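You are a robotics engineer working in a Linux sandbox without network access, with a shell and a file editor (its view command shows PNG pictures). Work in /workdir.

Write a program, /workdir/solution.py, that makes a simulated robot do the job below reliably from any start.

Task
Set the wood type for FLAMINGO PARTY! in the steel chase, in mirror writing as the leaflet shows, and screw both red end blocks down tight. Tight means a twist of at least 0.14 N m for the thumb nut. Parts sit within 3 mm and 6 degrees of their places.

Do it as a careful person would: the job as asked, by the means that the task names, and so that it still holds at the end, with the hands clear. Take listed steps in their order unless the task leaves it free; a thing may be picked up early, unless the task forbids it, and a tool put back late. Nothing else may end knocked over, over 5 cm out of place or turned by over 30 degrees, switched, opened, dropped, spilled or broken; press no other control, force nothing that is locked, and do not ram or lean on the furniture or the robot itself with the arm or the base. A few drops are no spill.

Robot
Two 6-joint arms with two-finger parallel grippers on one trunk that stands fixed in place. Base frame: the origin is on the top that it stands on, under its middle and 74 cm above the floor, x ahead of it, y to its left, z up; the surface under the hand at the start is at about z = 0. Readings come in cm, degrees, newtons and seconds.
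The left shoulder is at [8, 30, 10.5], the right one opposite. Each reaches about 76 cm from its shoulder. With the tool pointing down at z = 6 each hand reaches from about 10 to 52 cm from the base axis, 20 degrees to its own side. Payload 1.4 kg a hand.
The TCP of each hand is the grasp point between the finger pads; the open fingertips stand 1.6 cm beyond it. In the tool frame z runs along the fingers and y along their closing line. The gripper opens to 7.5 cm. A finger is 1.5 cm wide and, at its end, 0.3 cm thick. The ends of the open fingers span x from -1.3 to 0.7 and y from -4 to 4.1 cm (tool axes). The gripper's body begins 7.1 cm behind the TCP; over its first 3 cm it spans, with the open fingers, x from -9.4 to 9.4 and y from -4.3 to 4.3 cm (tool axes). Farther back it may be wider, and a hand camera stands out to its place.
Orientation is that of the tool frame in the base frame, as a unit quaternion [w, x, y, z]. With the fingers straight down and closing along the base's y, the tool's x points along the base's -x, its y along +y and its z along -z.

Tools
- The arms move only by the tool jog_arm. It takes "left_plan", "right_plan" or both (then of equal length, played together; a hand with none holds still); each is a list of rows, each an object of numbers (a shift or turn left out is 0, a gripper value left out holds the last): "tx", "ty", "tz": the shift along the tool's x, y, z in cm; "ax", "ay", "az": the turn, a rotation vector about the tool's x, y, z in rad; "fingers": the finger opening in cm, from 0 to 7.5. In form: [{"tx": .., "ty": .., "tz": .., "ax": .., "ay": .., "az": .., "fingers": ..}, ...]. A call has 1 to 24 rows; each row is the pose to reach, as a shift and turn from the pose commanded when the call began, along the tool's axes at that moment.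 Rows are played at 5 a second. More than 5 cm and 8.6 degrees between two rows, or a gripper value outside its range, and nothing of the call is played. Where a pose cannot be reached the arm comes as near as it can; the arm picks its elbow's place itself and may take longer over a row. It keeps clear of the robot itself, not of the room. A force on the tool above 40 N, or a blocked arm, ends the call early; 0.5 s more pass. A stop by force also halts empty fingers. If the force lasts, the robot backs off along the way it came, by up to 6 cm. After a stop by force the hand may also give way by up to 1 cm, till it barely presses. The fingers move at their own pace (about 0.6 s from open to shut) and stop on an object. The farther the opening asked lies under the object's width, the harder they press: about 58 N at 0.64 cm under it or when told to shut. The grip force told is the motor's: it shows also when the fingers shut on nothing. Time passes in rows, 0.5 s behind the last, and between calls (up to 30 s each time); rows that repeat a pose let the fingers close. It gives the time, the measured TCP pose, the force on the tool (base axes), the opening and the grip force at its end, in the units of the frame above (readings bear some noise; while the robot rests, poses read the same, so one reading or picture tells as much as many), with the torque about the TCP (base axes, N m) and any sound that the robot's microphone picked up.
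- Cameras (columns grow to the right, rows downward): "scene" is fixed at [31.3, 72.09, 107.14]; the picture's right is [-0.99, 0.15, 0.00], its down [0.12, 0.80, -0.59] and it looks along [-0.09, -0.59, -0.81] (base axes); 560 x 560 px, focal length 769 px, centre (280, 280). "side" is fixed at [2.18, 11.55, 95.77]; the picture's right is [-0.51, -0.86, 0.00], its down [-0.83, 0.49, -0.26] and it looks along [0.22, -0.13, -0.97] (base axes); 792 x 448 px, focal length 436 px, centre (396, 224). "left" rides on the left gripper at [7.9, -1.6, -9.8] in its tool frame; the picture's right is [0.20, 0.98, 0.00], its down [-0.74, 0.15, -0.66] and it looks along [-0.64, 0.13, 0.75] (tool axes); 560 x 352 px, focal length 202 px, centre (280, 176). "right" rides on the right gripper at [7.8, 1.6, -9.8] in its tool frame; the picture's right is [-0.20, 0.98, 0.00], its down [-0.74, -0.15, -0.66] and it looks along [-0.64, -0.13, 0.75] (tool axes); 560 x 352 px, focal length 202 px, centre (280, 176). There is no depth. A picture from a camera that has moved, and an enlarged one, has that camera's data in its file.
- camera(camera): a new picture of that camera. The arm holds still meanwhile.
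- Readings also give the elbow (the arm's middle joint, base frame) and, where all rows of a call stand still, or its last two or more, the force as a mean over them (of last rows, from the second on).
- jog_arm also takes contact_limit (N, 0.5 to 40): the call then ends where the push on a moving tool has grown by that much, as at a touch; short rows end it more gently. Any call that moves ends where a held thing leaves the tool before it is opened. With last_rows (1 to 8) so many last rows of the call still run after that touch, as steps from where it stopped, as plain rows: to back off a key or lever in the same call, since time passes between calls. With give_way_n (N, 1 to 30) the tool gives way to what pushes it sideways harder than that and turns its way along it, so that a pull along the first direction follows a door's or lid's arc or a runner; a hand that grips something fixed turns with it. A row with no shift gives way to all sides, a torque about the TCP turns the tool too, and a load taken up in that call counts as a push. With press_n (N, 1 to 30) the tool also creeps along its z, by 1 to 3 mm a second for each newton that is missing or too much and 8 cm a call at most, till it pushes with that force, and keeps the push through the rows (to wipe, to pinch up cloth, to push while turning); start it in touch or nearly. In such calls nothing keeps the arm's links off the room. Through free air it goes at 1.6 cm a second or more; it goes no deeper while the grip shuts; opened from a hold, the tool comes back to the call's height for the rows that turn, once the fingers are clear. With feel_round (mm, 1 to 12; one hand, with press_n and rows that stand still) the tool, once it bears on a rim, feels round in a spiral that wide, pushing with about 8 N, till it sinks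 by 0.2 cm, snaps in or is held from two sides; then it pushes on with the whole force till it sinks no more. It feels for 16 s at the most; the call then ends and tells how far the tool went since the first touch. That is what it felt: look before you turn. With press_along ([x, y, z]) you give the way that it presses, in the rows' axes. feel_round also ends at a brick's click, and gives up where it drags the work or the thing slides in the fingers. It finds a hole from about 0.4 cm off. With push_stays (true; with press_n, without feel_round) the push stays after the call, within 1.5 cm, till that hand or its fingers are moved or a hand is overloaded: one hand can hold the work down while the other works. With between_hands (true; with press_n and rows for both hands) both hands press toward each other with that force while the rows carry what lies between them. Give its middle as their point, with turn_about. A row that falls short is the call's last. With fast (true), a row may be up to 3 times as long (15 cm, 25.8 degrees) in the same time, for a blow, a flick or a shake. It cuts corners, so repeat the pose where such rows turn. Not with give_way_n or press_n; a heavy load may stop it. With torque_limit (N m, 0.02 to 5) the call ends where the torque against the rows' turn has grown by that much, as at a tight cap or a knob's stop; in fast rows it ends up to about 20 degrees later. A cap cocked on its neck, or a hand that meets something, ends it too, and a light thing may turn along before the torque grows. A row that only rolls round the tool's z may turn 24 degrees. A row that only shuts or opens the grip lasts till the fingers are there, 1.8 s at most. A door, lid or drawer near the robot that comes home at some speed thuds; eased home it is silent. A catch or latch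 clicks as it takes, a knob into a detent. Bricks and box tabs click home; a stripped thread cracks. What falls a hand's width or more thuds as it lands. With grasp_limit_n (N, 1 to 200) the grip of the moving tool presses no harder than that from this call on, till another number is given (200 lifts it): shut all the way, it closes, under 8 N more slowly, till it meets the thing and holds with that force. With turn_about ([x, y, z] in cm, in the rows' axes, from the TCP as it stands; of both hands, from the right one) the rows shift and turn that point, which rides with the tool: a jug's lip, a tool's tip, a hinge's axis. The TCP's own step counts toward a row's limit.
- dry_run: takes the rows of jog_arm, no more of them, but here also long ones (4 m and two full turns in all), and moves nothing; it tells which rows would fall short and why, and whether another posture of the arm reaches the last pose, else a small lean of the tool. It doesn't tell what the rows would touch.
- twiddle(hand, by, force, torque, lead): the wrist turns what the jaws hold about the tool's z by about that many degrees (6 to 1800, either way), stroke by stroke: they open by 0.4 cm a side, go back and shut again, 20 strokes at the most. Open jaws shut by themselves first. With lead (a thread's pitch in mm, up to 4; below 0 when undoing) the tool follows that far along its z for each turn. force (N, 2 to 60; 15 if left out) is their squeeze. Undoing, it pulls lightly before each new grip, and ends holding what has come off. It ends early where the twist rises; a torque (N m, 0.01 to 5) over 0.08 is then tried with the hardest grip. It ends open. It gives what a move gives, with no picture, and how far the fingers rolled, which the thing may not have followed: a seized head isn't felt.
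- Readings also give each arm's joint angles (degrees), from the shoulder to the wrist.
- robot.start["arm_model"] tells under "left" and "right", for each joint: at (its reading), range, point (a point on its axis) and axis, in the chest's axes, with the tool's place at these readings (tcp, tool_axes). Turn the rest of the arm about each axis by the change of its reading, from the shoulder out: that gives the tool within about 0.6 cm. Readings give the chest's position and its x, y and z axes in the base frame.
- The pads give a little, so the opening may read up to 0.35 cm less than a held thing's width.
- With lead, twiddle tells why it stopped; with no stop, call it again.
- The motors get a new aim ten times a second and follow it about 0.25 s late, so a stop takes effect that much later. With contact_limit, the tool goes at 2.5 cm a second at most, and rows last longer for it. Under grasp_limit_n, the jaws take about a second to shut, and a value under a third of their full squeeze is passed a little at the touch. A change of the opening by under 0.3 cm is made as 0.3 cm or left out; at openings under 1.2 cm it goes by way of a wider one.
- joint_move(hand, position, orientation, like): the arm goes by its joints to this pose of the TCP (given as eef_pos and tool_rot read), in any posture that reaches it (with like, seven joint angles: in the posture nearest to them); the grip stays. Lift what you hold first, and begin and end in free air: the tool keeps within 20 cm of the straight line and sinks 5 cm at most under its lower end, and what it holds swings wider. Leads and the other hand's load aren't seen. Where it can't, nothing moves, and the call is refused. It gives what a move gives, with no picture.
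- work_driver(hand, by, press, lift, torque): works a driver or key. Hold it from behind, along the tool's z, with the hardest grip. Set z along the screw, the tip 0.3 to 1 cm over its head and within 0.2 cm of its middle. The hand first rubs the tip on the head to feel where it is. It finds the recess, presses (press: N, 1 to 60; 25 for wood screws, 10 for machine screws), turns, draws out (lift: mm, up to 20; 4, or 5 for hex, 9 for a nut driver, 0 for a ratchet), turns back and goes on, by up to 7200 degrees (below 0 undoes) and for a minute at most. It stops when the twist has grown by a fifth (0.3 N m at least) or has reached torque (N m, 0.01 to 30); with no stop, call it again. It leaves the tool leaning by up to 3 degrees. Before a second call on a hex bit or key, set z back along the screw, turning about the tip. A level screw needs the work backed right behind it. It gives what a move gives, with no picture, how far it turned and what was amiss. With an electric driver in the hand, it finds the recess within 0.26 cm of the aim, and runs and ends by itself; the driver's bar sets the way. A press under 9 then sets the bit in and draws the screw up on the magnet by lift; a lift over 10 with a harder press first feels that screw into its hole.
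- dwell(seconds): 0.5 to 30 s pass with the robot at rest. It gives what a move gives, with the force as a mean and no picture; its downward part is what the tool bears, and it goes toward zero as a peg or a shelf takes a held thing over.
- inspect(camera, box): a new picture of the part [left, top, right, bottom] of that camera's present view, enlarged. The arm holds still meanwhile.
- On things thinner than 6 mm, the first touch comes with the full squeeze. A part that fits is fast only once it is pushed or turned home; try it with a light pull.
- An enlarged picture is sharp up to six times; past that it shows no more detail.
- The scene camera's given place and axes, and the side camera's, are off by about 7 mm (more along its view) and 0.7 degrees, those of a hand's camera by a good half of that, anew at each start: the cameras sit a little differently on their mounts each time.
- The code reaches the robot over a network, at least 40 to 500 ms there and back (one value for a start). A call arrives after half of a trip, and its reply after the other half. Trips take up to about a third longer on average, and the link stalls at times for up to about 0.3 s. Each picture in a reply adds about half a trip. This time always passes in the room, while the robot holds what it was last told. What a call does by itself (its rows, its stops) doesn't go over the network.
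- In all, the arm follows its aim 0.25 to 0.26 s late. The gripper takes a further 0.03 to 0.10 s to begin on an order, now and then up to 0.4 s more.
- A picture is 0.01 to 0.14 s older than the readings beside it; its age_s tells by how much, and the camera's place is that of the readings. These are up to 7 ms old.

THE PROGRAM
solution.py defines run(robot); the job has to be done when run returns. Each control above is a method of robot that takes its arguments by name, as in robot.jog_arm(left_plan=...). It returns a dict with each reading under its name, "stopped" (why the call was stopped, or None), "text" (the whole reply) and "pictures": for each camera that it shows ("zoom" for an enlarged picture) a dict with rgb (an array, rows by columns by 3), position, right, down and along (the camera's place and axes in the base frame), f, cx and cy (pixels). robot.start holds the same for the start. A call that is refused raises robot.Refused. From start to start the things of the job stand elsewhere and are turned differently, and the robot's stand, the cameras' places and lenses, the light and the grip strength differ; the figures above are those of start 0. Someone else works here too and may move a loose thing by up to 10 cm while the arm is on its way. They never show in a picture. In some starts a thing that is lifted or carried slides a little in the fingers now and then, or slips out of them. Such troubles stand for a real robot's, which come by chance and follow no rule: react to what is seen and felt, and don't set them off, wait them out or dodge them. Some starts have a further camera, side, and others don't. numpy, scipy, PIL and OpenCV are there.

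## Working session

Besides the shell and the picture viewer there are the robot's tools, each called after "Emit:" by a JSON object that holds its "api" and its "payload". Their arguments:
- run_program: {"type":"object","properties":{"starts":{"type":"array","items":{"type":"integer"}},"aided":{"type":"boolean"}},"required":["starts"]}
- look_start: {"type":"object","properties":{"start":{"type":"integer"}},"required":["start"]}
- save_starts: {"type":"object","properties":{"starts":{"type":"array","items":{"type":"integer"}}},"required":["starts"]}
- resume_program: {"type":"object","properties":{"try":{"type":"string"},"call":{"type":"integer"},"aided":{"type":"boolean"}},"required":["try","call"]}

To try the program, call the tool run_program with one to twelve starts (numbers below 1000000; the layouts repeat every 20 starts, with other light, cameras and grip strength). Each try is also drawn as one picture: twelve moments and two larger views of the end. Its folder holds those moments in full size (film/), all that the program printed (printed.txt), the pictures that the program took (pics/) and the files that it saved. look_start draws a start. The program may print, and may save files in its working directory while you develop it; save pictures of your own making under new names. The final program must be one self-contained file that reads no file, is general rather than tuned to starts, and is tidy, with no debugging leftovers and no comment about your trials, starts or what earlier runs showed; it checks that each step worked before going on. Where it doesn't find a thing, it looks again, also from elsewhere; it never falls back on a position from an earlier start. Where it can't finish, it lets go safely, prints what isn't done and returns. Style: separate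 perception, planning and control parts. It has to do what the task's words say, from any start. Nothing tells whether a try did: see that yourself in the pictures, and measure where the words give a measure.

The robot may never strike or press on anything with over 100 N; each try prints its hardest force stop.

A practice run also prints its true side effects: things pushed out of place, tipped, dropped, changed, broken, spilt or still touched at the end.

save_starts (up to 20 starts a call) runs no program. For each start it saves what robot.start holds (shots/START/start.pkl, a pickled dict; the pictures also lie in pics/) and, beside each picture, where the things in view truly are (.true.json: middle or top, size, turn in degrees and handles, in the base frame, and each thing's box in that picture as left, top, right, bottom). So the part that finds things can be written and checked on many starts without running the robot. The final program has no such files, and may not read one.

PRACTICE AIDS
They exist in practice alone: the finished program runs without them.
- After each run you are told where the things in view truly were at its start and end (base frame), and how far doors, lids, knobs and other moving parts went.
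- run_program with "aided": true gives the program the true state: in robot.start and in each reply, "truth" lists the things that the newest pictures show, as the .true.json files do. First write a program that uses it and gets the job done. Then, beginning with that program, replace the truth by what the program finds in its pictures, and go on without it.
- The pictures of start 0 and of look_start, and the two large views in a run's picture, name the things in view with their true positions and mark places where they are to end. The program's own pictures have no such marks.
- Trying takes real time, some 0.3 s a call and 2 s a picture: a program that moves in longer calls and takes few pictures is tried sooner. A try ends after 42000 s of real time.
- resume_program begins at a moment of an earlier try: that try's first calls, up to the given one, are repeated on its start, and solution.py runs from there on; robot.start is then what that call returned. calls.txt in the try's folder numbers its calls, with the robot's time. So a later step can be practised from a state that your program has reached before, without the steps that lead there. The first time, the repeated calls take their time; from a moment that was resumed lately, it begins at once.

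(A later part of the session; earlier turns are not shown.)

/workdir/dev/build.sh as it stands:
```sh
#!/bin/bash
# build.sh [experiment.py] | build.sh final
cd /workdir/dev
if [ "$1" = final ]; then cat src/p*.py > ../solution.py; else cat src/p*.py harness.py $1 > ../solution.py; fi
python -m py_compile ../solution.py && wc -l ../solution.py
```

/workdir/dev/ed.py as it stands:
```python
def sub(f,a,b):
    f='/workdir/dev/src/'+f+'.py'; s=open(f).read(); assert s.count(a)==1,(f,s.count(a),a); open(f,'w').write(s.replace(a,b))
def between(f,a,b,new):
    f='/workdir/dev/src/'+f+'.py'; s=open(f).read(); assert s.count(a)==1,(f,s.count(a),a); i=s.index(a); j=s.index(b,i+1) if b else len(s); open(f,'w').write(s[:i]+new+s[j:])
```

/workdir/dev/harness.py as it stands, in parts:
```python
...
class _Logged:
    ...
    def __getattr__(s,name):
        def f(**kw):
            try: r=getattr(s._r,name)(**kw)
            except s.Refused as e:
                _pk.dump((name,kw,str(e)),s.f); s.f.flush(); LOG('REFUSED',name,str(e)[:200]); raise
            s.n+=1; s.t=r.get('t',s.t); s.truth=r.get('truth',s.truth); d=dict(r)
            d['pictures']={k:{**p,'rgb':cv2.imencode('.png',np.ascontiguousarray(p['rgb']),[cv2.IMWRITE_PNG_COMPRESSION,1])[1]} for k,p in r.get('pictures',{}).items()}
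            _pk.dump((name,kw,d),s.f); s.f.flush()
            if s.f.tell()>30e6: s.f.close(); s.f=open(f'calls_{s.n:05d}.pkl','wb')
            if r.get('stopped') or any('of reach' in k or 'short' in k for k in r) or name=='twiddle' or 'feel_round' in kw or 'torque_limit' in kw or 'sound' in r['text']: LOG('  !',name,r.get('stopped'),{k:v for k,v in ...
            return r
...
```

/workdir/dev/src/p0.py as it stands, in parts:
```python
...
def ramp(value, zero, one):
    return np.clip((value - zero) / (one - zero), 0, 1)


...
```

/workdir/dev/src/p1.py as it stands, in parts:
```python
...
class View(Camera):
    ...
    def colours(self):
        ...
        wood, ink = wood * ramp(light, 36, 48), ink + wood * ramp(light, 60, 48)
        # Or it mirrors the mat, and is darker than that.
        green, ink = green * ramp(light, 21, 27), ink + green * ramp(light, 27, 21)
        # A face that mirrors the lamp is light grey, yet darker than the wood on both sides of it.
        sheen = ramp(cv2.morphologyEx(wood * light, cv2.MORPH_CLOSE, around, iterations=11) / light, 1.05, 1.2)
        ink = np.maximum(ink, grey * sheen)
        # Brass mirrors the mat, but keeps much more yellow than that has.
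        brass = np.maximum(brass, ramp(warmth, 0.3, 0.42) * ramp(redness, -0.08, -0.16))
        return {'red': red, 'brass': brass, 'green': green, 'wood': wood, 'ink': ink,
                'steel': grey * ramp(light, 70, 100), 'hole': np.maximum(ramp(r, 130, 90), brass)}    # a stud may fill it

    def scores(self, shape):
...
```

Emit:
{"api": "run_program", "payload": {"starts": [200,201,202,203,204,205,206,207,208,209]}}

```text
start 200: the program ran to its end; ended at 1352 s after 816 calls; force stops 0; side effects: none; picture: runs/045_start200/film.png
truly, at the start (base frame, cm): type chase middle [26.2, 0.7, 1.7], turned -90.0 degrees; letter block middle [21.7, -21.6, 1.8], turned -90.0 degrees; letter block middle [28.7, -16.0, 1.8], turned -90.0 degrees; letter block middle [35.7, 22.6, 1.8], turned -90.0 degrees; letter block middle [28.7, -21.6, 1.8], turned -90.0 degrees; letter block middle [38.1, 16.8, 1.8], turned 78.0 degrees; letter block middle [28.7, -27.2, 1.8], turned -90.0 degrees; letter block middle [36.6, -21.5, 1.8], turned 28.0 degrees; letter block middle [28.7, 22.6, 1.8], turned -90.0 degrees; flamingo block middle [28.7, 28.2, 1.8], turned -90.0 degrees; letter block middle [21.7, 17.0, 1.8], turned -90.0 degrees; letter block middle [22.6, -33.2, 1.6], turned 127.0 degrees; letter block middle [28.7, 17.0, 1.8], turned -90.0 degrees; letter block middle [21.7, -16.0, 1.8], turned -90.0 degrees; letter block middle [21.7, 28.2, 1.8], turned -90.0 degrees; exclamation block middle [35.7, -16.0, 1.8], turned -90.0 degrees
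truly, at the end (base frame, cm): type chase middle [26.1, 0.6, 1.7], turned -90.0 degrees; letter block middle [28.8, -8.0, 2.2], turned -90.0 degrees; letter block middle [28.8, -6.4, 2.2], turned -90.0 degrees; letter block middle [28.8, -4.6, 2.2], turned -90.0 degrees; letter block middle [28.7, -2.6, 2.2], turned -90.0 degrees; letter block middle [28.8, -1.0, 2.2], turned 90.0 degrees; letter block middle [28.7, 0.5, 2.2], turned -90.0 degrees; letter block middle [28.7, 2.4, 2.2], turned -90.0 degrees; letter block middle [28.8, 4.4, 2.2], turned -90.0 degrees; flamingo block middle [23.4, -7.7, 2.2], turned -90.0 degrees; letter block middle [23.4, -5.9, 2.2], turned -90.0 degrees; letter block middle [23.3, -4.0, 2.2], turned -90.0 degrees; letter block middle [23.4, -2.1, 2.2], turned -90.0 degrees; letter block middle [23.3, -0.2, 2.2], turned -90.0 degrees; letter block middle [23.4, 1.6, 2.2], turned -90.0 degrees; exclamation block middle [23.3, 3.2, 2.2], turned -90.0 degrees

start 201: the program ran to its end; ended at 1258 s after 894 calls; force stops 0; side effects: none; picture: runs/045_start201/film.png
truly, at the start (base frame, cm): type chase middle [31.2, 0.7, 1.7], turned -90.0 degrees; letter block middle [26.7, -21.6, 1.8], turned -90.0 degrees; letter block middle [33.7, -16.0, 1.8], turned -90.0 degrees; letter block middle [40.7, 22.6, 1.8], turned -90.0 degrees; letter block middle [33.7, -21.6, 1.8], turned -90.0 degrees; letter block middle [40.7, 17.0, 1.8], turned -90.0 degrees; letter block middle [33.7, -27.2, 1.8], turned -90.0 degrees; letter block middle [40.7, -21.6, 1.8], turned -90.0 degrees; letter block middle [33.7, 22.6, 1.8], turned -90.0 degrees; flamingo block middle [33.7, 28.2, 1.8], turned -90.0 degrees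; letter block middle [26.7, 17.0, 1.8], turned -90.0 degrees; letter block middle [23.4, -33.9, 1.5], turned -122.0 degrees; letter block middle [33.7, 17.0, 1.8], turned -90.0 degrees; letter block middle [26.7, -16.0, 1.8], turned -90.0 degrees; letter block middle [26.7, 28.2, 1.8], turned -90.0 degrees; exclamation block middle [41.5, -16.2, 1.8], turned 86.0 degrees
truly, at the end (base frame, cm): type chase middle [31.1, 0.7, 1.7], turned -90.0 degrees; letter block middle [33.8, -8.0, 2.2], turned -90.0 degrees; letter block middle [33.8, -6.4, 2.2], turned -90.0 degrees; letter block middle [28.4, -4.0, 2.2], turned -90.0 degrees; letter block middle [33.8, -2.6, 2.2], turned -90.0 degrees; letter block middle [33.8, -0.9, 2.2], turned -90.0 degrees; letter block middle [33.8, 0.6, 2.2], turned -90.0 degrees; letter block middle [33.8, 2.4, 2.2], turned -90.0 degrees; letter block middle [33.8, 4.4, 2.2], turned -90.0 degrees; flamingo block middle [28.4, -7.7, 2.2], turned -90.0 degrees; letter block middle [28.4, -5.8, 2.2], turned -90.0 degrees; letter block middle [33.8, -4.6, 2.2], turned -90.0 degrees; letter block middle [28.4, -2.0, 2.2], turned -90.0 degrees; letter block middle [28.4, -0.2, 2.2], turned -90.0 degrees; letter block middle [28.4, 1.6, 2.2], turned -90.0 degrees; exclamation block middle [28.4, 3.2, 2.2], turned -90.0 degrees

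start 202: the program ran to its end; ended at 1312 s after 793 calls; force stops 0; side effects: none; picture: runs/045_start202/film.png
truly, at the start (base frame, cm): type chase middle [26.2, 0.7, 1.7], turned -90.0 degrees; letter block middle [21.7, -21.6, 1.8], turned -90.0 degrees; letter block middle [28.7, -16.0, 1.8], turned -90.0 degrees; letter block middle [35.7, 22.6, 1.8], turned -90.0 degrees; letter block middle [28.7, -21.6, 1.8], turned -90.0 degrees; letter block middle [43.9, 9.0, 1.8], turned -99.0 degrees; letter block middle [28.7, -27.2, 1.8], turned -90.0 degrees; letter block middle [35.7, -21.6, 1.8], turned -90.0 degrees; letter block middle [28.7, 22.6, 1.8], turned -90.0 degrees; flamingo block middle [28.7, 28.2, 1.8], turned -90.0 degrees; letter block middle [21.7, 17.0, 1.8], turned -90.0 degrees; letter block middle [20.2, -28.1, 1.8], turned 158.0 degrees; letter block middle [28.7, 17.0, 1.8], turned -90.0 degrees; letter block middle [21.7, -16.0, 1.8], turned -90.0 degrees; letter block middle [21.7, 28.2, 1.8], turned -90.0 degrees; exclamation block middle [35.7, -16.0, 1.8], turned -90.0 degrees
truly, at the end (base frame, cm): type chase middle [26.1, 0.7, 1.7], turned -90.0 degrees; letter block middle [28.8, -7.9, 2.2], turned -90.0 degrees; letter block middle [28.8, -6.4, 2.2], turned -90.0 degrees; letter block middle [28.8, -4.6, 2.2], turned -90.0 degrees; letter block middle [28.8, -2.6, 2.2], turned -90.0 degrees; letter block middle [28.8, -0.9, 2.2], turned -90.0 degrees; letter block middle [28.8, 0.6, 2.2], turned -90.0 degrees; letter block middle [28.8, 2.4, 2.2], turned -90.0 degrees; letter block middle [28.8, 4.5, 2.2], turned -90.0 degrees; flamingo block middle [23.4, -7.7, 2.2], turned -90.0 degrees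; letter block middle [23.4, -5.8, 2.2], turned -90.0 degrees; letter block middle [23.4, -4.0, 2.2], turned -90.0 degrees; letter block middle [23.4, -2.0, 2.2], turned -90.0 degrees; letter block middle [23.4, -0.2, 2.2], turned -90.0 degrees; letter block middle [23.5, 1.7, 2.2], turned -90.0 degrees; exclamation block middle [23.4, 3.2, 2.2], turned -90.0 degrees

start 203: the program ran to its end; ended at 1272 s after 923 calls; force stops 0; side effects: none; picture: runs/045_start203/film.png
truly, at the start (base frame, cm): type chase middle [31.2, 0.7, 1.7], turned -90.0 degrees; letter block middle [26.7, -21.6, 1.8], turned -90.0 degrees; letter block middle [33.7, -16.0, 1.8], turned -90.0 degrees; letter block middle [40.7, 22.6, 1.8], turned -90.0 degrees; letter block middle [33.7, -21.6, 1.8], turned -90.0 degrees; letter block middle [47.9, 10.0, 1.8], turned 25.0 degrees; letter block middle [36.3, -28.4, 1.8], turned -163.0 degrees; letter block middle [40.7, -21.6, 1.8], turned -90.0 degrees; letter block middle [33.7, 22.6, 1.8], turned -90.0 degrees; flamingo block middle [33.7, 28.2, 1.8], turned -90.0 degrees; letter block middle [26.7, 17.0, 1.8], turned -90.0 degrees; letter block middle [22.6, -27.0, 1.8], turned 45.0 degrees; letter block middle [33.7, 17.0, 1.8], turned -90.0 degrees; letter block middle [26.7, -16.0, 1.8], turned -90.0 degrees; letter block middle [26.7, 28.2, 1.8], turned -90.0 degrees; exclamation block middle [40.7, -16.0, 1.8], turned -90.0 degrees
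truly, at the end (base frame, cm): type chase middle [31.1, 0.7, 1.7], turned -90.0 degrees; letter block middle [33.8, -7.9, 2.2], turned -90.0 degrees; letter block middle [33.8, -6.3, 2.2], turned -90.0 degrees; letter block middle [33.8, -4.5, 2.2], turned -90.0 degrees; letter block middle [33.8, -2.5, 2.2], turned -90.0 degrees; letter block middle [33.8, -0.9, 2.2], turned 90.0 degrees; letter block middle [33.8, 0.6, 2.2], turned -90.0 degrees; letter block middle [33.7, 2.5, 2.2], turned -90.0 degrees; letter block middle [33.8, 4.5, 2.2], turned -90.0 degrees; flamingo block middle [28.4, -7.6, 2.2], turned -90.0 degrees; letter block middle [28.4, -5.8, 2.2], turned -90.0 degrees; letter block middle [28.4, -3.9, 2.2], turned -90.0 degrees; letter block middle [28.4, -2.0, 2.2], turned -90.0 degrees; letter block middle [28.4, -0.1, 2.2], turned -90.0 degrees; letter block middle [28.4, 1.7, 2.2], turned -90.0 degrees; exclamation block middle [28.3, 3.2, 2.2], turned -90.0 degrees

start 204: the program ran to its end; ended at 1400 s after 833 calls; force stops 0; side effects: none; picture: runs/045_start204/film.png
truly, at the start (base frame, cm): type chase middle [26.8, -4.4, 1.7], turned -90.0 degrees; letter block middle [22.2, -26.7, 1.8], turned -90.0 degrees; letter block middle [29.2, -21.1, 1.8], turned -90.0 degrees; letter block middle [36.4, 17.5, 1.8], turned -90.0 degrees; letter block middle [29.2, -26.7, 1.8], turned -90.0 degrees; letter block middle [36.4, 11.9, 1.8], turned -90.0 degrees; letter block middle [29.2, -32.3, 1.8], turned -90.0 degrees; letter block middle [36.2, -26.7, 1.8], turned -90.0 degrees; letter block middle [29.4, 17.5, 1.8], turned -90.0 degrees; flamingo block middle [29.4, 23.1, 1.8], turned -90.0 degrees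; letter block middle [22.4, 11.9, 1.8], turned -90.0 degrees; letter block middle [12.6, -36.8, 1.2], turned 124.0 degrees; letter block middle [29.4, 11.9, 1.8], turned -90.0 degrees; letter block middle [22.2, -21.1, 1.8], turned -90.0 degrees; letter block middle [22.4, 23.1, 1.8], turned -90.0 degrees; exclamation block middle [36.2, -21.1, 1.8], turned -90.0 degrees
truly, at the end (base frame, cm): type chase middle [26.7, -4.5, 1.7], turned -90.0 degrees; letter block middle [29.3, -13.1, 2.2], turned -90.0 degrees; letter block middle [29.3, -11.5, 2.2], turned -90.0 degrees; letter block middle [29.4, -9.7, 2.2], turned -90.0 degrees; letter block middle [29.4, -7.7, 2.2], turned -90.0 degrees; letter block middle [29.4, -6.1, 2.2], turned -90.0 degrees; letter block middle [29.4, -4.6, 2.2], turned -90.0 degrees; letter block middle [29.4, -2.7, 2.2], turned -90.0 degrees; letter block middle [29.4, -0.7, 2.2], turned -90.0 degrees; flamingo block middle [24.0, -12.8, 2.2], turned -90.0 degrees; letter block middle [24.0, -11.0, 2.2], turned -90.0 degrees; letter block middle [23.9, -9.1, 2.2], turned -90.0 degrees; letter block middle [24.0, -7.2, 2.2], turned -90.0 degrees; letter block middle [24.0, -5.3, 2.2], turned -90.0 degrees; letter block middle [24.0, -3.5, 2.2], turned -90.0 degrees; exclamation block middle [24.0, -2.0, 2.2], turned -91.0 degrees

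start 205: the program ran to its end; ended at 1392 s after 911 calls; force stops 0; side effects: none; picture: runs/045_start205/film.png
truly, at the start (base frame, cm): type chase middle [31.2, -4.3, 1.7], turned -90.0 degrees; letter block middle [26.7, -26.6, 1.8], turned -90.0 degrees; letter block middle [33.7, -21.0, 1.8], turned -90.0 degrees; letter block middle [40.7, 17.6, 1.8], turned -90.0 degrees; letter block middle [33.7, -26.6, 1.8], turned -90.0 degrees; letter block middle [40.7, 12.0, 1.8], turned -90.0 degrees; letter block middle [33.7, -32.2, 1.8], turned -90.0 degrees; letter block middle [40.7, -26.6, 1.8], turned -90.0 degrees; letter block middle [33.7, 17.6, 1.8], turned -90.0 degrees; flamingo block middle [33.7, 23.2, 1.8], turned -90.0 degrees; letter block middle [26.7, 12.0, 1.8], turned -90.0 degrees; letter block middle [17.9, -32.9, 1.2], turned -7.0 degrees; letter block middle [33.7, 12.0, 1.8], turned -90.0 degrees; letter block middle [26.7, -21.0, 1.8], turned -90.0 degrees; letter block middle [26.7, 23.2, 1.8], turned -90.0 degrees; exclamation block middle [40.7, -21.0, 1.8], turned -90.0 degrees
truly, at the end (base frame, cm): type chase middle [31.1, -4.3, 1.7], turned -90.0 degrees; letter block middle [33.8, -12.9, 2.2], turned -90.0 degrees; letter block middle [33.8, -11.3, 2.2], turned -90.0 degrees; letter block middle [33.8, -9.6, 2.2], turned -90.0 degrees; letter block middle [33.8, -7.5, 2.2], turned -90.0 degrees; letter block middle [33.8, -5.9, 2.2], turned -90.0 degrees; letter block middle [33.9, -4.4, 2.2], turned -90.0 degrees; letter block middle [33.8, -2.6, 2.2], turned -90.0 degrees; letter block middle [33.8, -0.6, 2.2], turned -90.0 degrees; flamingo block middle [28.4, -12.7, 2.2], turned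 -90.0 degrees; letter block middle [28.4, -10.8, 2.2], turned -90.0 degrees; letter block middle [28.4, -8.9, 2.2], turned -90.0 degrees; letter block middle [28.4, -7.0, 2.2], turned -90.0 degrees; letter block middle [28.4, -5.2, 2.2], turned -90.0 degrees; letter block middle [28.4, -3.3, 2.2], turned -90.0 degrees; exclamation block middle [28.4, -1.8, 2.2], turned -90.0 degrees

start 206: the program ran to its end; ended at 1237 s after 787 calls; force stops 0; side effects: none; picture: runs/045_start206/film.png
truly, at the start (base frame, cm): type chase middle [31.2, -4.3, 1.7], turned -90.0 degrees; letter block middle [26.7, -26.6, 1.8], turned -90.0 degrees; letter block middle [33.3, -19.9, 1.8], turned -99.0 degrees; letter block middle [40.7, 17.6, 1.8], turned -90.0 degrees; letter block middle [33.7, -26.6, 1.8], turned -90.0 degrees; letter block middle [48.0, 6.3, 1.8], turned 163.0 degrees; letter block middle [33.7, -32.2, 1.8], turned -90.0 degrees; letter block middle [40.7, -26.6, 1.8], turned -90.0 degrees; letter block middle [33.7, 17.6, 1.8], turned -90.0 degrees; flamingo block middle [33.7, 23.2, 1.8], turned -90.0 degrees; letter block middle [26.7, 12.0, 1.8], turned -90.0 degrees; letter block middle [25.9, -38.8, 1.5], turned 174.0 degrees; letter block middle [33.7, 12.0, 1.8], turned -90.0 degrees; letter block middle [26.7, -21.0, 1.8], turned -90.0 degrees; letter block middle [26.7, 23.2, 1.8], turned -90.0 degrees; exclamation block middle [40.7, -21.0, 1.8], turned -90.0 degrees
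truly, at the end (base frame, cm): type chase middle [31.1, -4.3, 1.7], turned -90.0 degrees; letter block middle [33.8, -12.9, 2.2], turned -90.0 degrees; letter block middle [33.8, -11.4, 2.2], turned -90.0 degrees; letter block middle [28.4, -9.0, 2.2], turned -90.0 degrees; letter block middle [33.8, -7.6, 2.2], turned -90.0 degrees; letter block middle [33.8, -5.9, 2.2], turned 90.0 degrees; letter block middle [33.8, -4.4, 2.2], turned -90.0 degrees; letter block middle [33.8, -2.6, 2.2], turned -90.0 degrees; letter block middle [33.8, -0.6, 2.2], turned -90.0 degrees; flamingo block middle [28.4, -12.7, 2.2], turned -90.0 degrees; letter block middle [28.4, -10.8, 2.2], turned -90.0 degrees; letter block middle [33.8, -9.6, 2.2], turned -90.0 degrees; letter block middle [28.4, -7.0, 2.2], turned -90.0 degrees; letter block middle [28.4, -5.2, 2.2], turned -90.0 degrees; letter block middle [28.4, -3.4, 2.2], turned -90.0 degrees; exclamation block middle [28.4, -1.8, 2.2], turned -90.0 degrees

start 207: the program ran to its end; ended at 1270 s after 817 calls; force stops 0; side effects: none; picture: runs/045_start207/film.png
truly, at the start (base frame, cm): type chase middle [31.9, -9.1, 1.7], turned -90.0 degrees; letter block middle [26.2, -30.0, 1.8], turned 20.0 degrees; letter block middle [34.3, -25.8, 1.8], turned -90.0 degrees; letter block middle [41.4, 12.8, 1.8], turned -90.0 degrees; letter block middle [34.3, -31.4, 1.8], turned -90.0 degrees; letter block middle [41.4, 7.2, 1.8], turned -90.0 degrees; letter block middle [34.3, -37.0, 1.8], turned -90.0 degrees; letter block middle [41.3, -31.4, 1.8], turned -90.0 degrees; letter block middle [34.4, 12.8, 1.8], turned -90.0 degrees; flamingo block middle [34.4, 18.4, 1.8], turned -90.0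 degrees; letter block middle [27.4, 7.3, 1.8], turned -90.0 degrees; letter block middle [18.1, -42.6, 1.2], turned 28.0 degrees; letter block middle [34.4, 7.2, 1.8], turned -90.0 degrees; letter block middle [27.3, -25.7, 1.8], turned -90.0 degrees; letter block middle [27.4, 18.5, 1.8], turned -90.0 degrees; exclamation block middle [41.3, -25.8, 1.8], turned -90.0 degrees
truly, at the end (base frame, cm): type chase middle [31.7, -9.1, 1.7], turned -90.0 degrees; letter block middle [34.4, -17.7, 2.2], turned -90.0 degrees; letter block middle [34.4, -16.1, 2.2], turned -90.0 degrees; letter block middle [34.4, -14.3, 2.2], turned -90.0 degrees; letter block middle [34.4, -12.3, 2.2], turned -90.0 degrees; letter block middle [34.4, -10.7, 2.2], turned -90.0 degrees; letter block middle [34.4, -9.2, 2.2], turned -90.0 degrees; letter block middle [34.4, -7.3, 2.2], turned -90.0 degrees; letter block middle [34.4, -5.3, 2.2], turned -90.0 degrees; flamingo block middle [29.0, -17.4, 2.2], turned -90.0 degrees; letter block middle [29.0, -15.5, 2.2], turned -90.0 degrees; letter block middle [29.0, -13.7, 2.2], turned -90.0 degrees; letter block middle [29.0, -11.8, 2.2], turned -90.0 degrees; letter block middle [29.0, -9.9, 2.2], turned -90.0 degrees; letter block middle [29.0, -8.1, 2.2], turned -90.0 degrees; exclamation block middle [29.0, -6.6, 2.2], turned -90.0 degrees

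start 208: the program ran to its end; ended at 1385 s after 877 calls; force stops 0; side effects: none; picture: runs/045_start208/film.png
truly, at the start (base frame, cm): type chase middle [31.2, -4.3, 1.7], turned -90.0 degrees; letter block middle [26.7, -26.6, 1.8], turned -90.0 degrees; letter block middle [33.7, -21.0, 1.8], turned -90.0 degrees; letter block middle [40.7, 17.6, 1.8], turned -90.0 degrees; letter block middle [33.7, -26.6, 1.8], turned -90.0 degrees; letter block middle [40.7, 12.0, 1.8], turned -90.0 degrees; letter block middle [33.7, -32.2, 1.8], turned -90.0 degrees; letter block middle [40.7, -26.6, 1.8], turned -90.0 degrees; letter block middle [33.7, 17.6, 1.8], turned -90.0 degrees; flamingo block middle [33.7, 23.2, 1.8], turned -90.0 degrees; letter block middle [26.7, 12.0, 1.8], turned -90.0 degrees; letter block middle [19.9, -35.6, 1.4], turned -90.0 degrees; letter block middle [33.7, 12.0, 1.8], turned -90.0 degrees; letter block middle [26.7, -21.0, 1.8], turned -90.0 degrees; letter block middle [26.7, 23.2, 1.8], turned -90.0 degrees; exclamation block middle [40.7, -21.0, 1.8], turned -90.0 degrees
truly, at the end (base frame, cm): type chase middle [31.1, -4.3, 1.7], turned -90.0 degrees; letter block middle [33.8, -13.0, 2.2], turned -90.0 degrees; letter block middle [33.8, -11.4, 2.2], turned -90.0 degrees; letter block middle [33.8, -9.6, 2.2], turned -90.0 degrees; letter block middle [33.8, -7.6, 2.2], turned -90.0 degrees; letter block middle [33.8, -5.9, 2.2], turned -90.0 degrees; letter block middle [33.8, -4.4, 2.2], turned -90.0 degrees; letter block middle [33.8, -2.6, 2.2], turned -90.0 degrees; letter block middle [33.8, -0.6, 2.2], turned -90.0 degrees; flamingo block middle [28.4, -12.7, 2.2], turned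 -90.0 degrees; letter block middle [28.4, -10.8, 2.2], turned -90.0 degrees; letter block middle [28.4, -9.0, 2.2], turned -90.0 degrees; letter block middle [28.4, -7.0, 2.2], turned -90.0 degrees; letter block middle [28.4, -5.2, 2.2], turned -90.0 degrees; letter block middle [28.4, -3.4, 2.2], turned -90.0 degrees; exclamation block middle [28.4, -1.8, 2.2], turned -90.0 degrees

start 209: the program ran to its end; ended at 1380 s after 951 calls; force stops 0; side effects: none; picture: runs/045_start209/film.png
truly, at the start (base frame, cm): type chase middle [31.2, -4.3, 1.7], turned -90.0 degrees; letter block middle [26.7, -26.6, 1.8], turned -90.0 degrees; letter block middle [33.7, -21.0, 1.8], turned -90.0 degrees; letter block middle [40.7, 17.6, 1.8], turned -90.0 degrees; letter block middle [33.7, -26.6, 1.8], turned -90.0 degrees; letter block middle [40.7, 12.0, 1.8], turned -90.0 degrees; letter block middle [33.7, -32.2, 1.8], turned -90.0 degrees; letter block middle [40.7, -26.6, 1.8], turned -90.0 degrees; letter block middle [33.7, 17.6, 1.8], turned -90.0 degrees; flamingo block middle [33.7, 23.2, 1.8], turned -90.0 degrees; letter block middle [26.7, 12.0, 1.8], turned -90.0 degrees; letter block middle [16.7, -33.9, 1.2], turned -78.0 degrees; letter block middle [33.7, 12.0, 1.8], turned -90.0 degrees; letter block middle [26.7, -21.0, 1.8], turned -90.0 degrees; letter block middle [26.7, 23.2, 1.8], turned -90.0 degrees; exclamation block middle [40.7, -21.0, 1.8], turned -90.0 degrees
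truly, at the end (base frame, cm): type chase middle [31.1, -4.3, 1.7], turned -90.0 degrees; letter block middle [33.7, -12.9, 2.2], turned -90.0 degrees; letter block middle [33.8, -11.4, 2.2], turned -90.0 degrees; letter block middle [33.8, -9.6, 2.2], turned -90.0 degrees; letter block middle [33.8, -7.6, 2.2], turned -90.0 degrees; letter block middle [33.8, -5.9, 2.2], turned -90.0 degrees; letter block middle [33.8, -4.4, 2.2], turned -90.0 degrees; letter block middle [33.8, -2.6, 2.2], turned -90.0 degrees; letter block middle [33.9, -0.6, 2.2], turned -90.0 degrees; flamingo block middle [28.4, -12.7, 2.2], turned -90.0 degrees; letter block middle [28.4, -10.8, 2.2], turned -90.0 degrees; letter block middle [28.4, -9.0, 2.2], turned -90.0 degrees; letter block middle [28.4, -7.0, 2.2], turned -90.0 degrees; letter block middle [28.4, -5.2, 2.2], turned -90.0 degrees; letter block middle [28.5, -3.4, 2.2], turned -90.0 degrees; exclamation block middle [28.4, -1.8, 2.2], turned -90.0 degrees
```

```bash
cd /workdir/runs; for r in 045_*; do echo "$r printed: [$(cat $r/printed.txt)]"; done; tail -12 045_start200/calls.txt | cut -c1-220; ls 045_start200/pics | tail -6; python - <<'E'
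import glob,cv2,numpy as np
rows=[]
for r in sorted(glob.glob('/workdir/runs/045_*')):
    P=sorted(glob.glob(r+'/pics/*.png'),key=lambda f:int(f.split('/')[-1].split('_')[0]))
    wide=[p for p in P if 'zoom' not in p][-1]
    a=cv2.resize(cv2.imread(wide),(420,264)); b=cv2.resize(cv2.imread(P[-1]),(420,264))[:,60:360]
    cv2.putText(a,r[-3:]+' '+wide.split('/')[-1],(5,18),0,0.6,(255,0,255),2); rows.append(np.hstack([a,b]))
cv2.imwrite('/tmp/v.png',np.vstack([np.hstack(rows[i:i+2]) for i in range(0,10,2)]))
E
```

```text
045_start200 printed: []
045_start201 printed: []
045_start202 printed: []
045_start203 printed: []
045_start204 printed: []
045_start205 printed: []
045_start206 printed: []
045_start207 printed: []
045_start208 printed: []
045_start209 printed: []
805 1334.9 s jog_arm
806 1336.1 s jog_arm
807 1337.6 s jog_arm
808 1339.0 s jog_arm
809 1340.2 s jog_arm
810 1341.6 s jog_arm
811 1342.8 s jog_arm
812 1343.2 s camera
813 1343.7 s inspect
814 1345.3 s jog_arm
815 1350.9 s jog_arm
816 1352.3 s jog_arm
865_zoom.json
865_zoom.png
875_right.json
875_right.png
876_zoom.json
876_zoom.png
```

View /tmp/v.png

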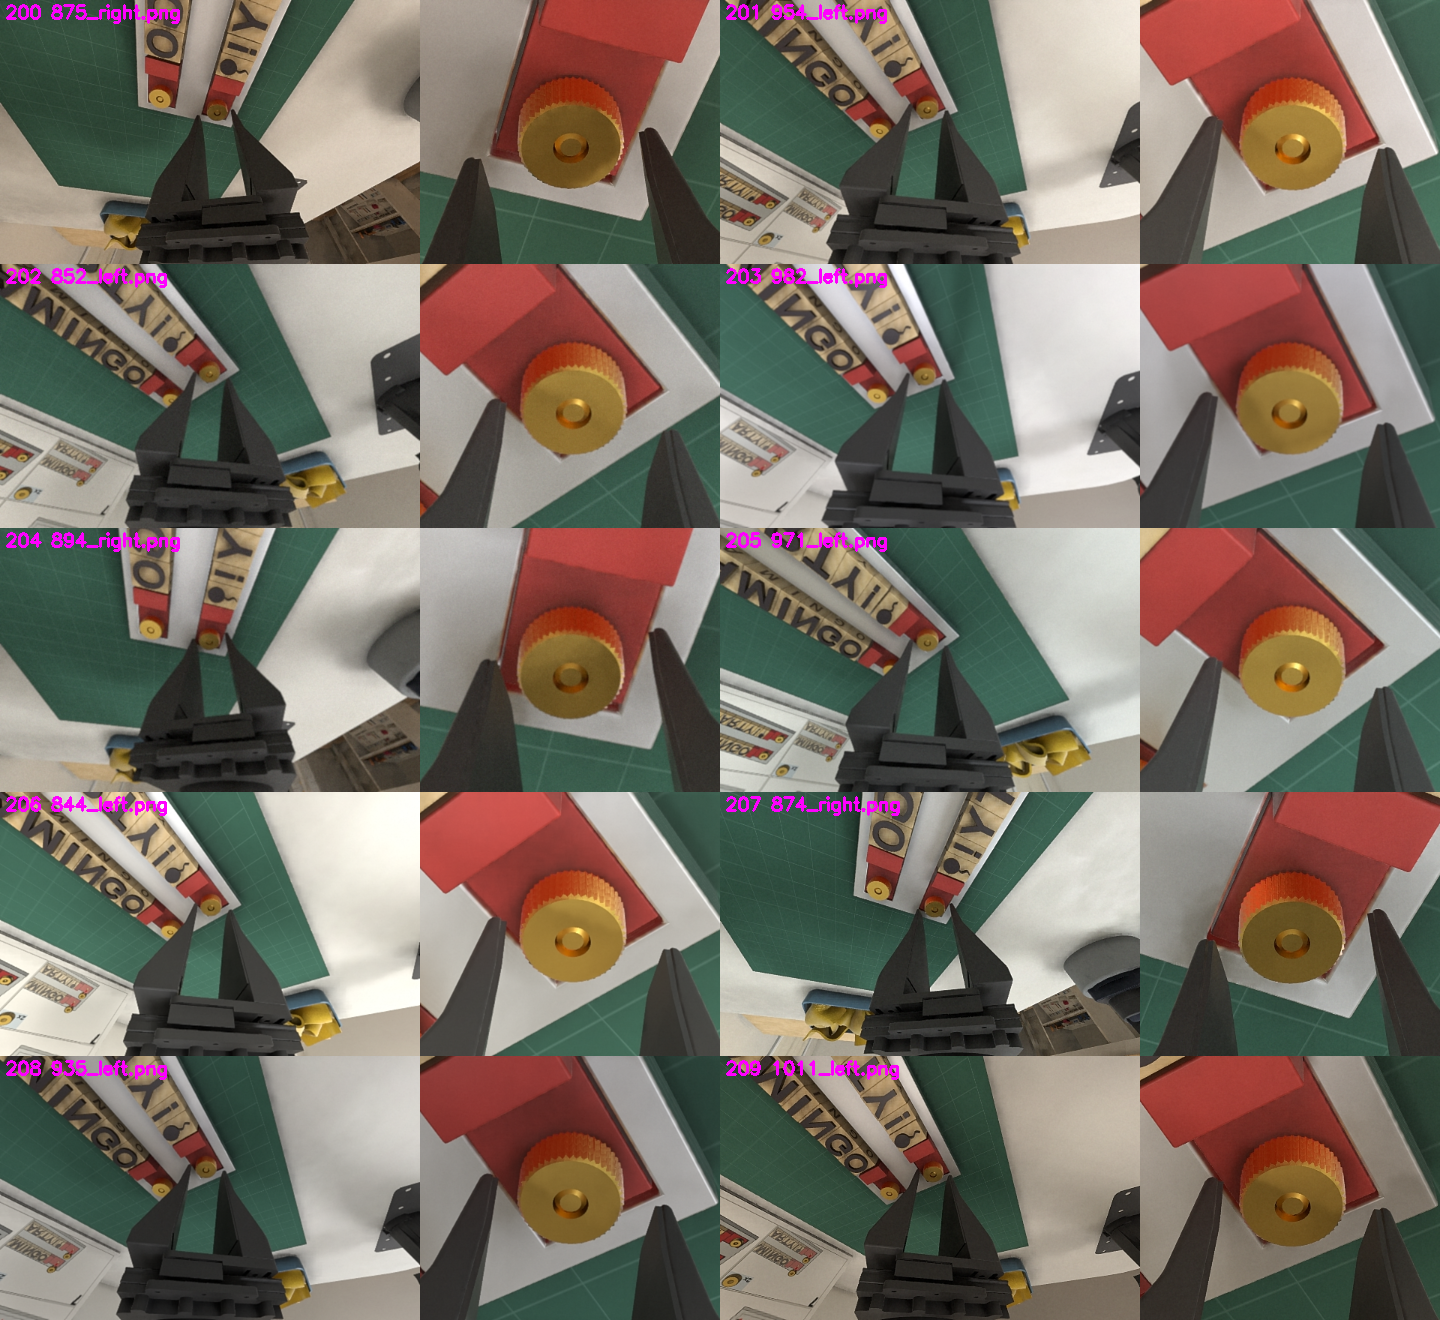

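View /workdir/runs/045_start209/film.png

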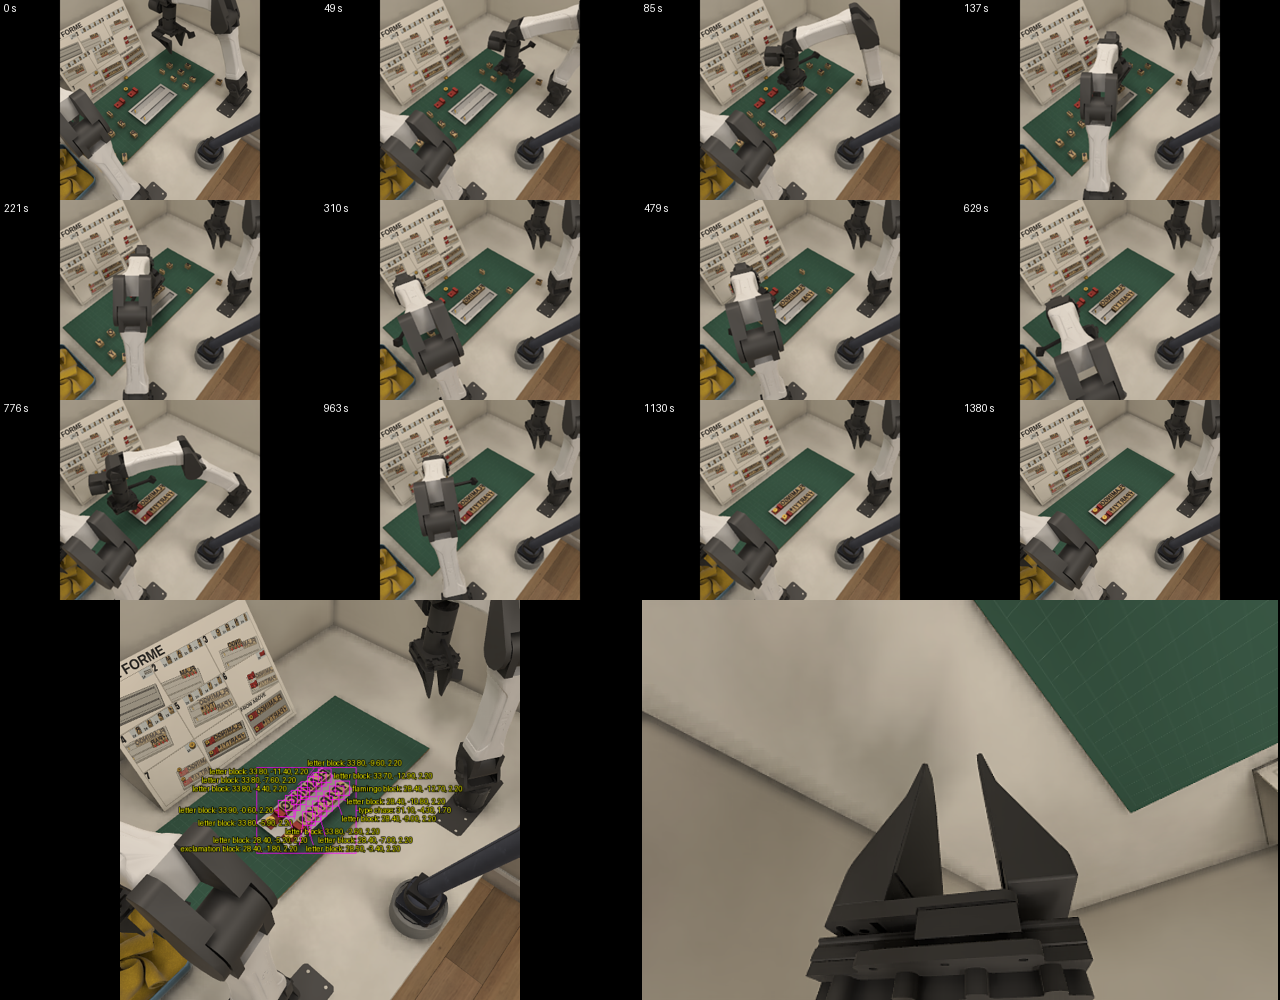

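```bash
cd /workdir/dev; python - <<'E'
from ed import *
sub('p1',"""        return {'red': red, 'brass': brass, 'green': green, 'wood': wood, 'ink': ink,
                'steel': grey * ramp(light, 70, 100), 'hole': np.maximum(ramp(r, 130, 90), brass)}    # a stud may fill it
""","""        hole = np.maximum(ramp(r, 130, 90), brass)      # a stud may fill it
        return {'red': red, 'brass': brass, 'green': green, 'wood': wood, 'ink': ink,
                'steel': grey * ramp(light, 70, 100), 'hole': hole}
""")
E
sed -i "s/any('of reach' in k or 'short' in k for k in r)/any('of reach' in k or 'short' in k or 'something' in k for k in r)/" harness.py; ./build.sh e0.py
```

```text
2702 ../solution.py
```

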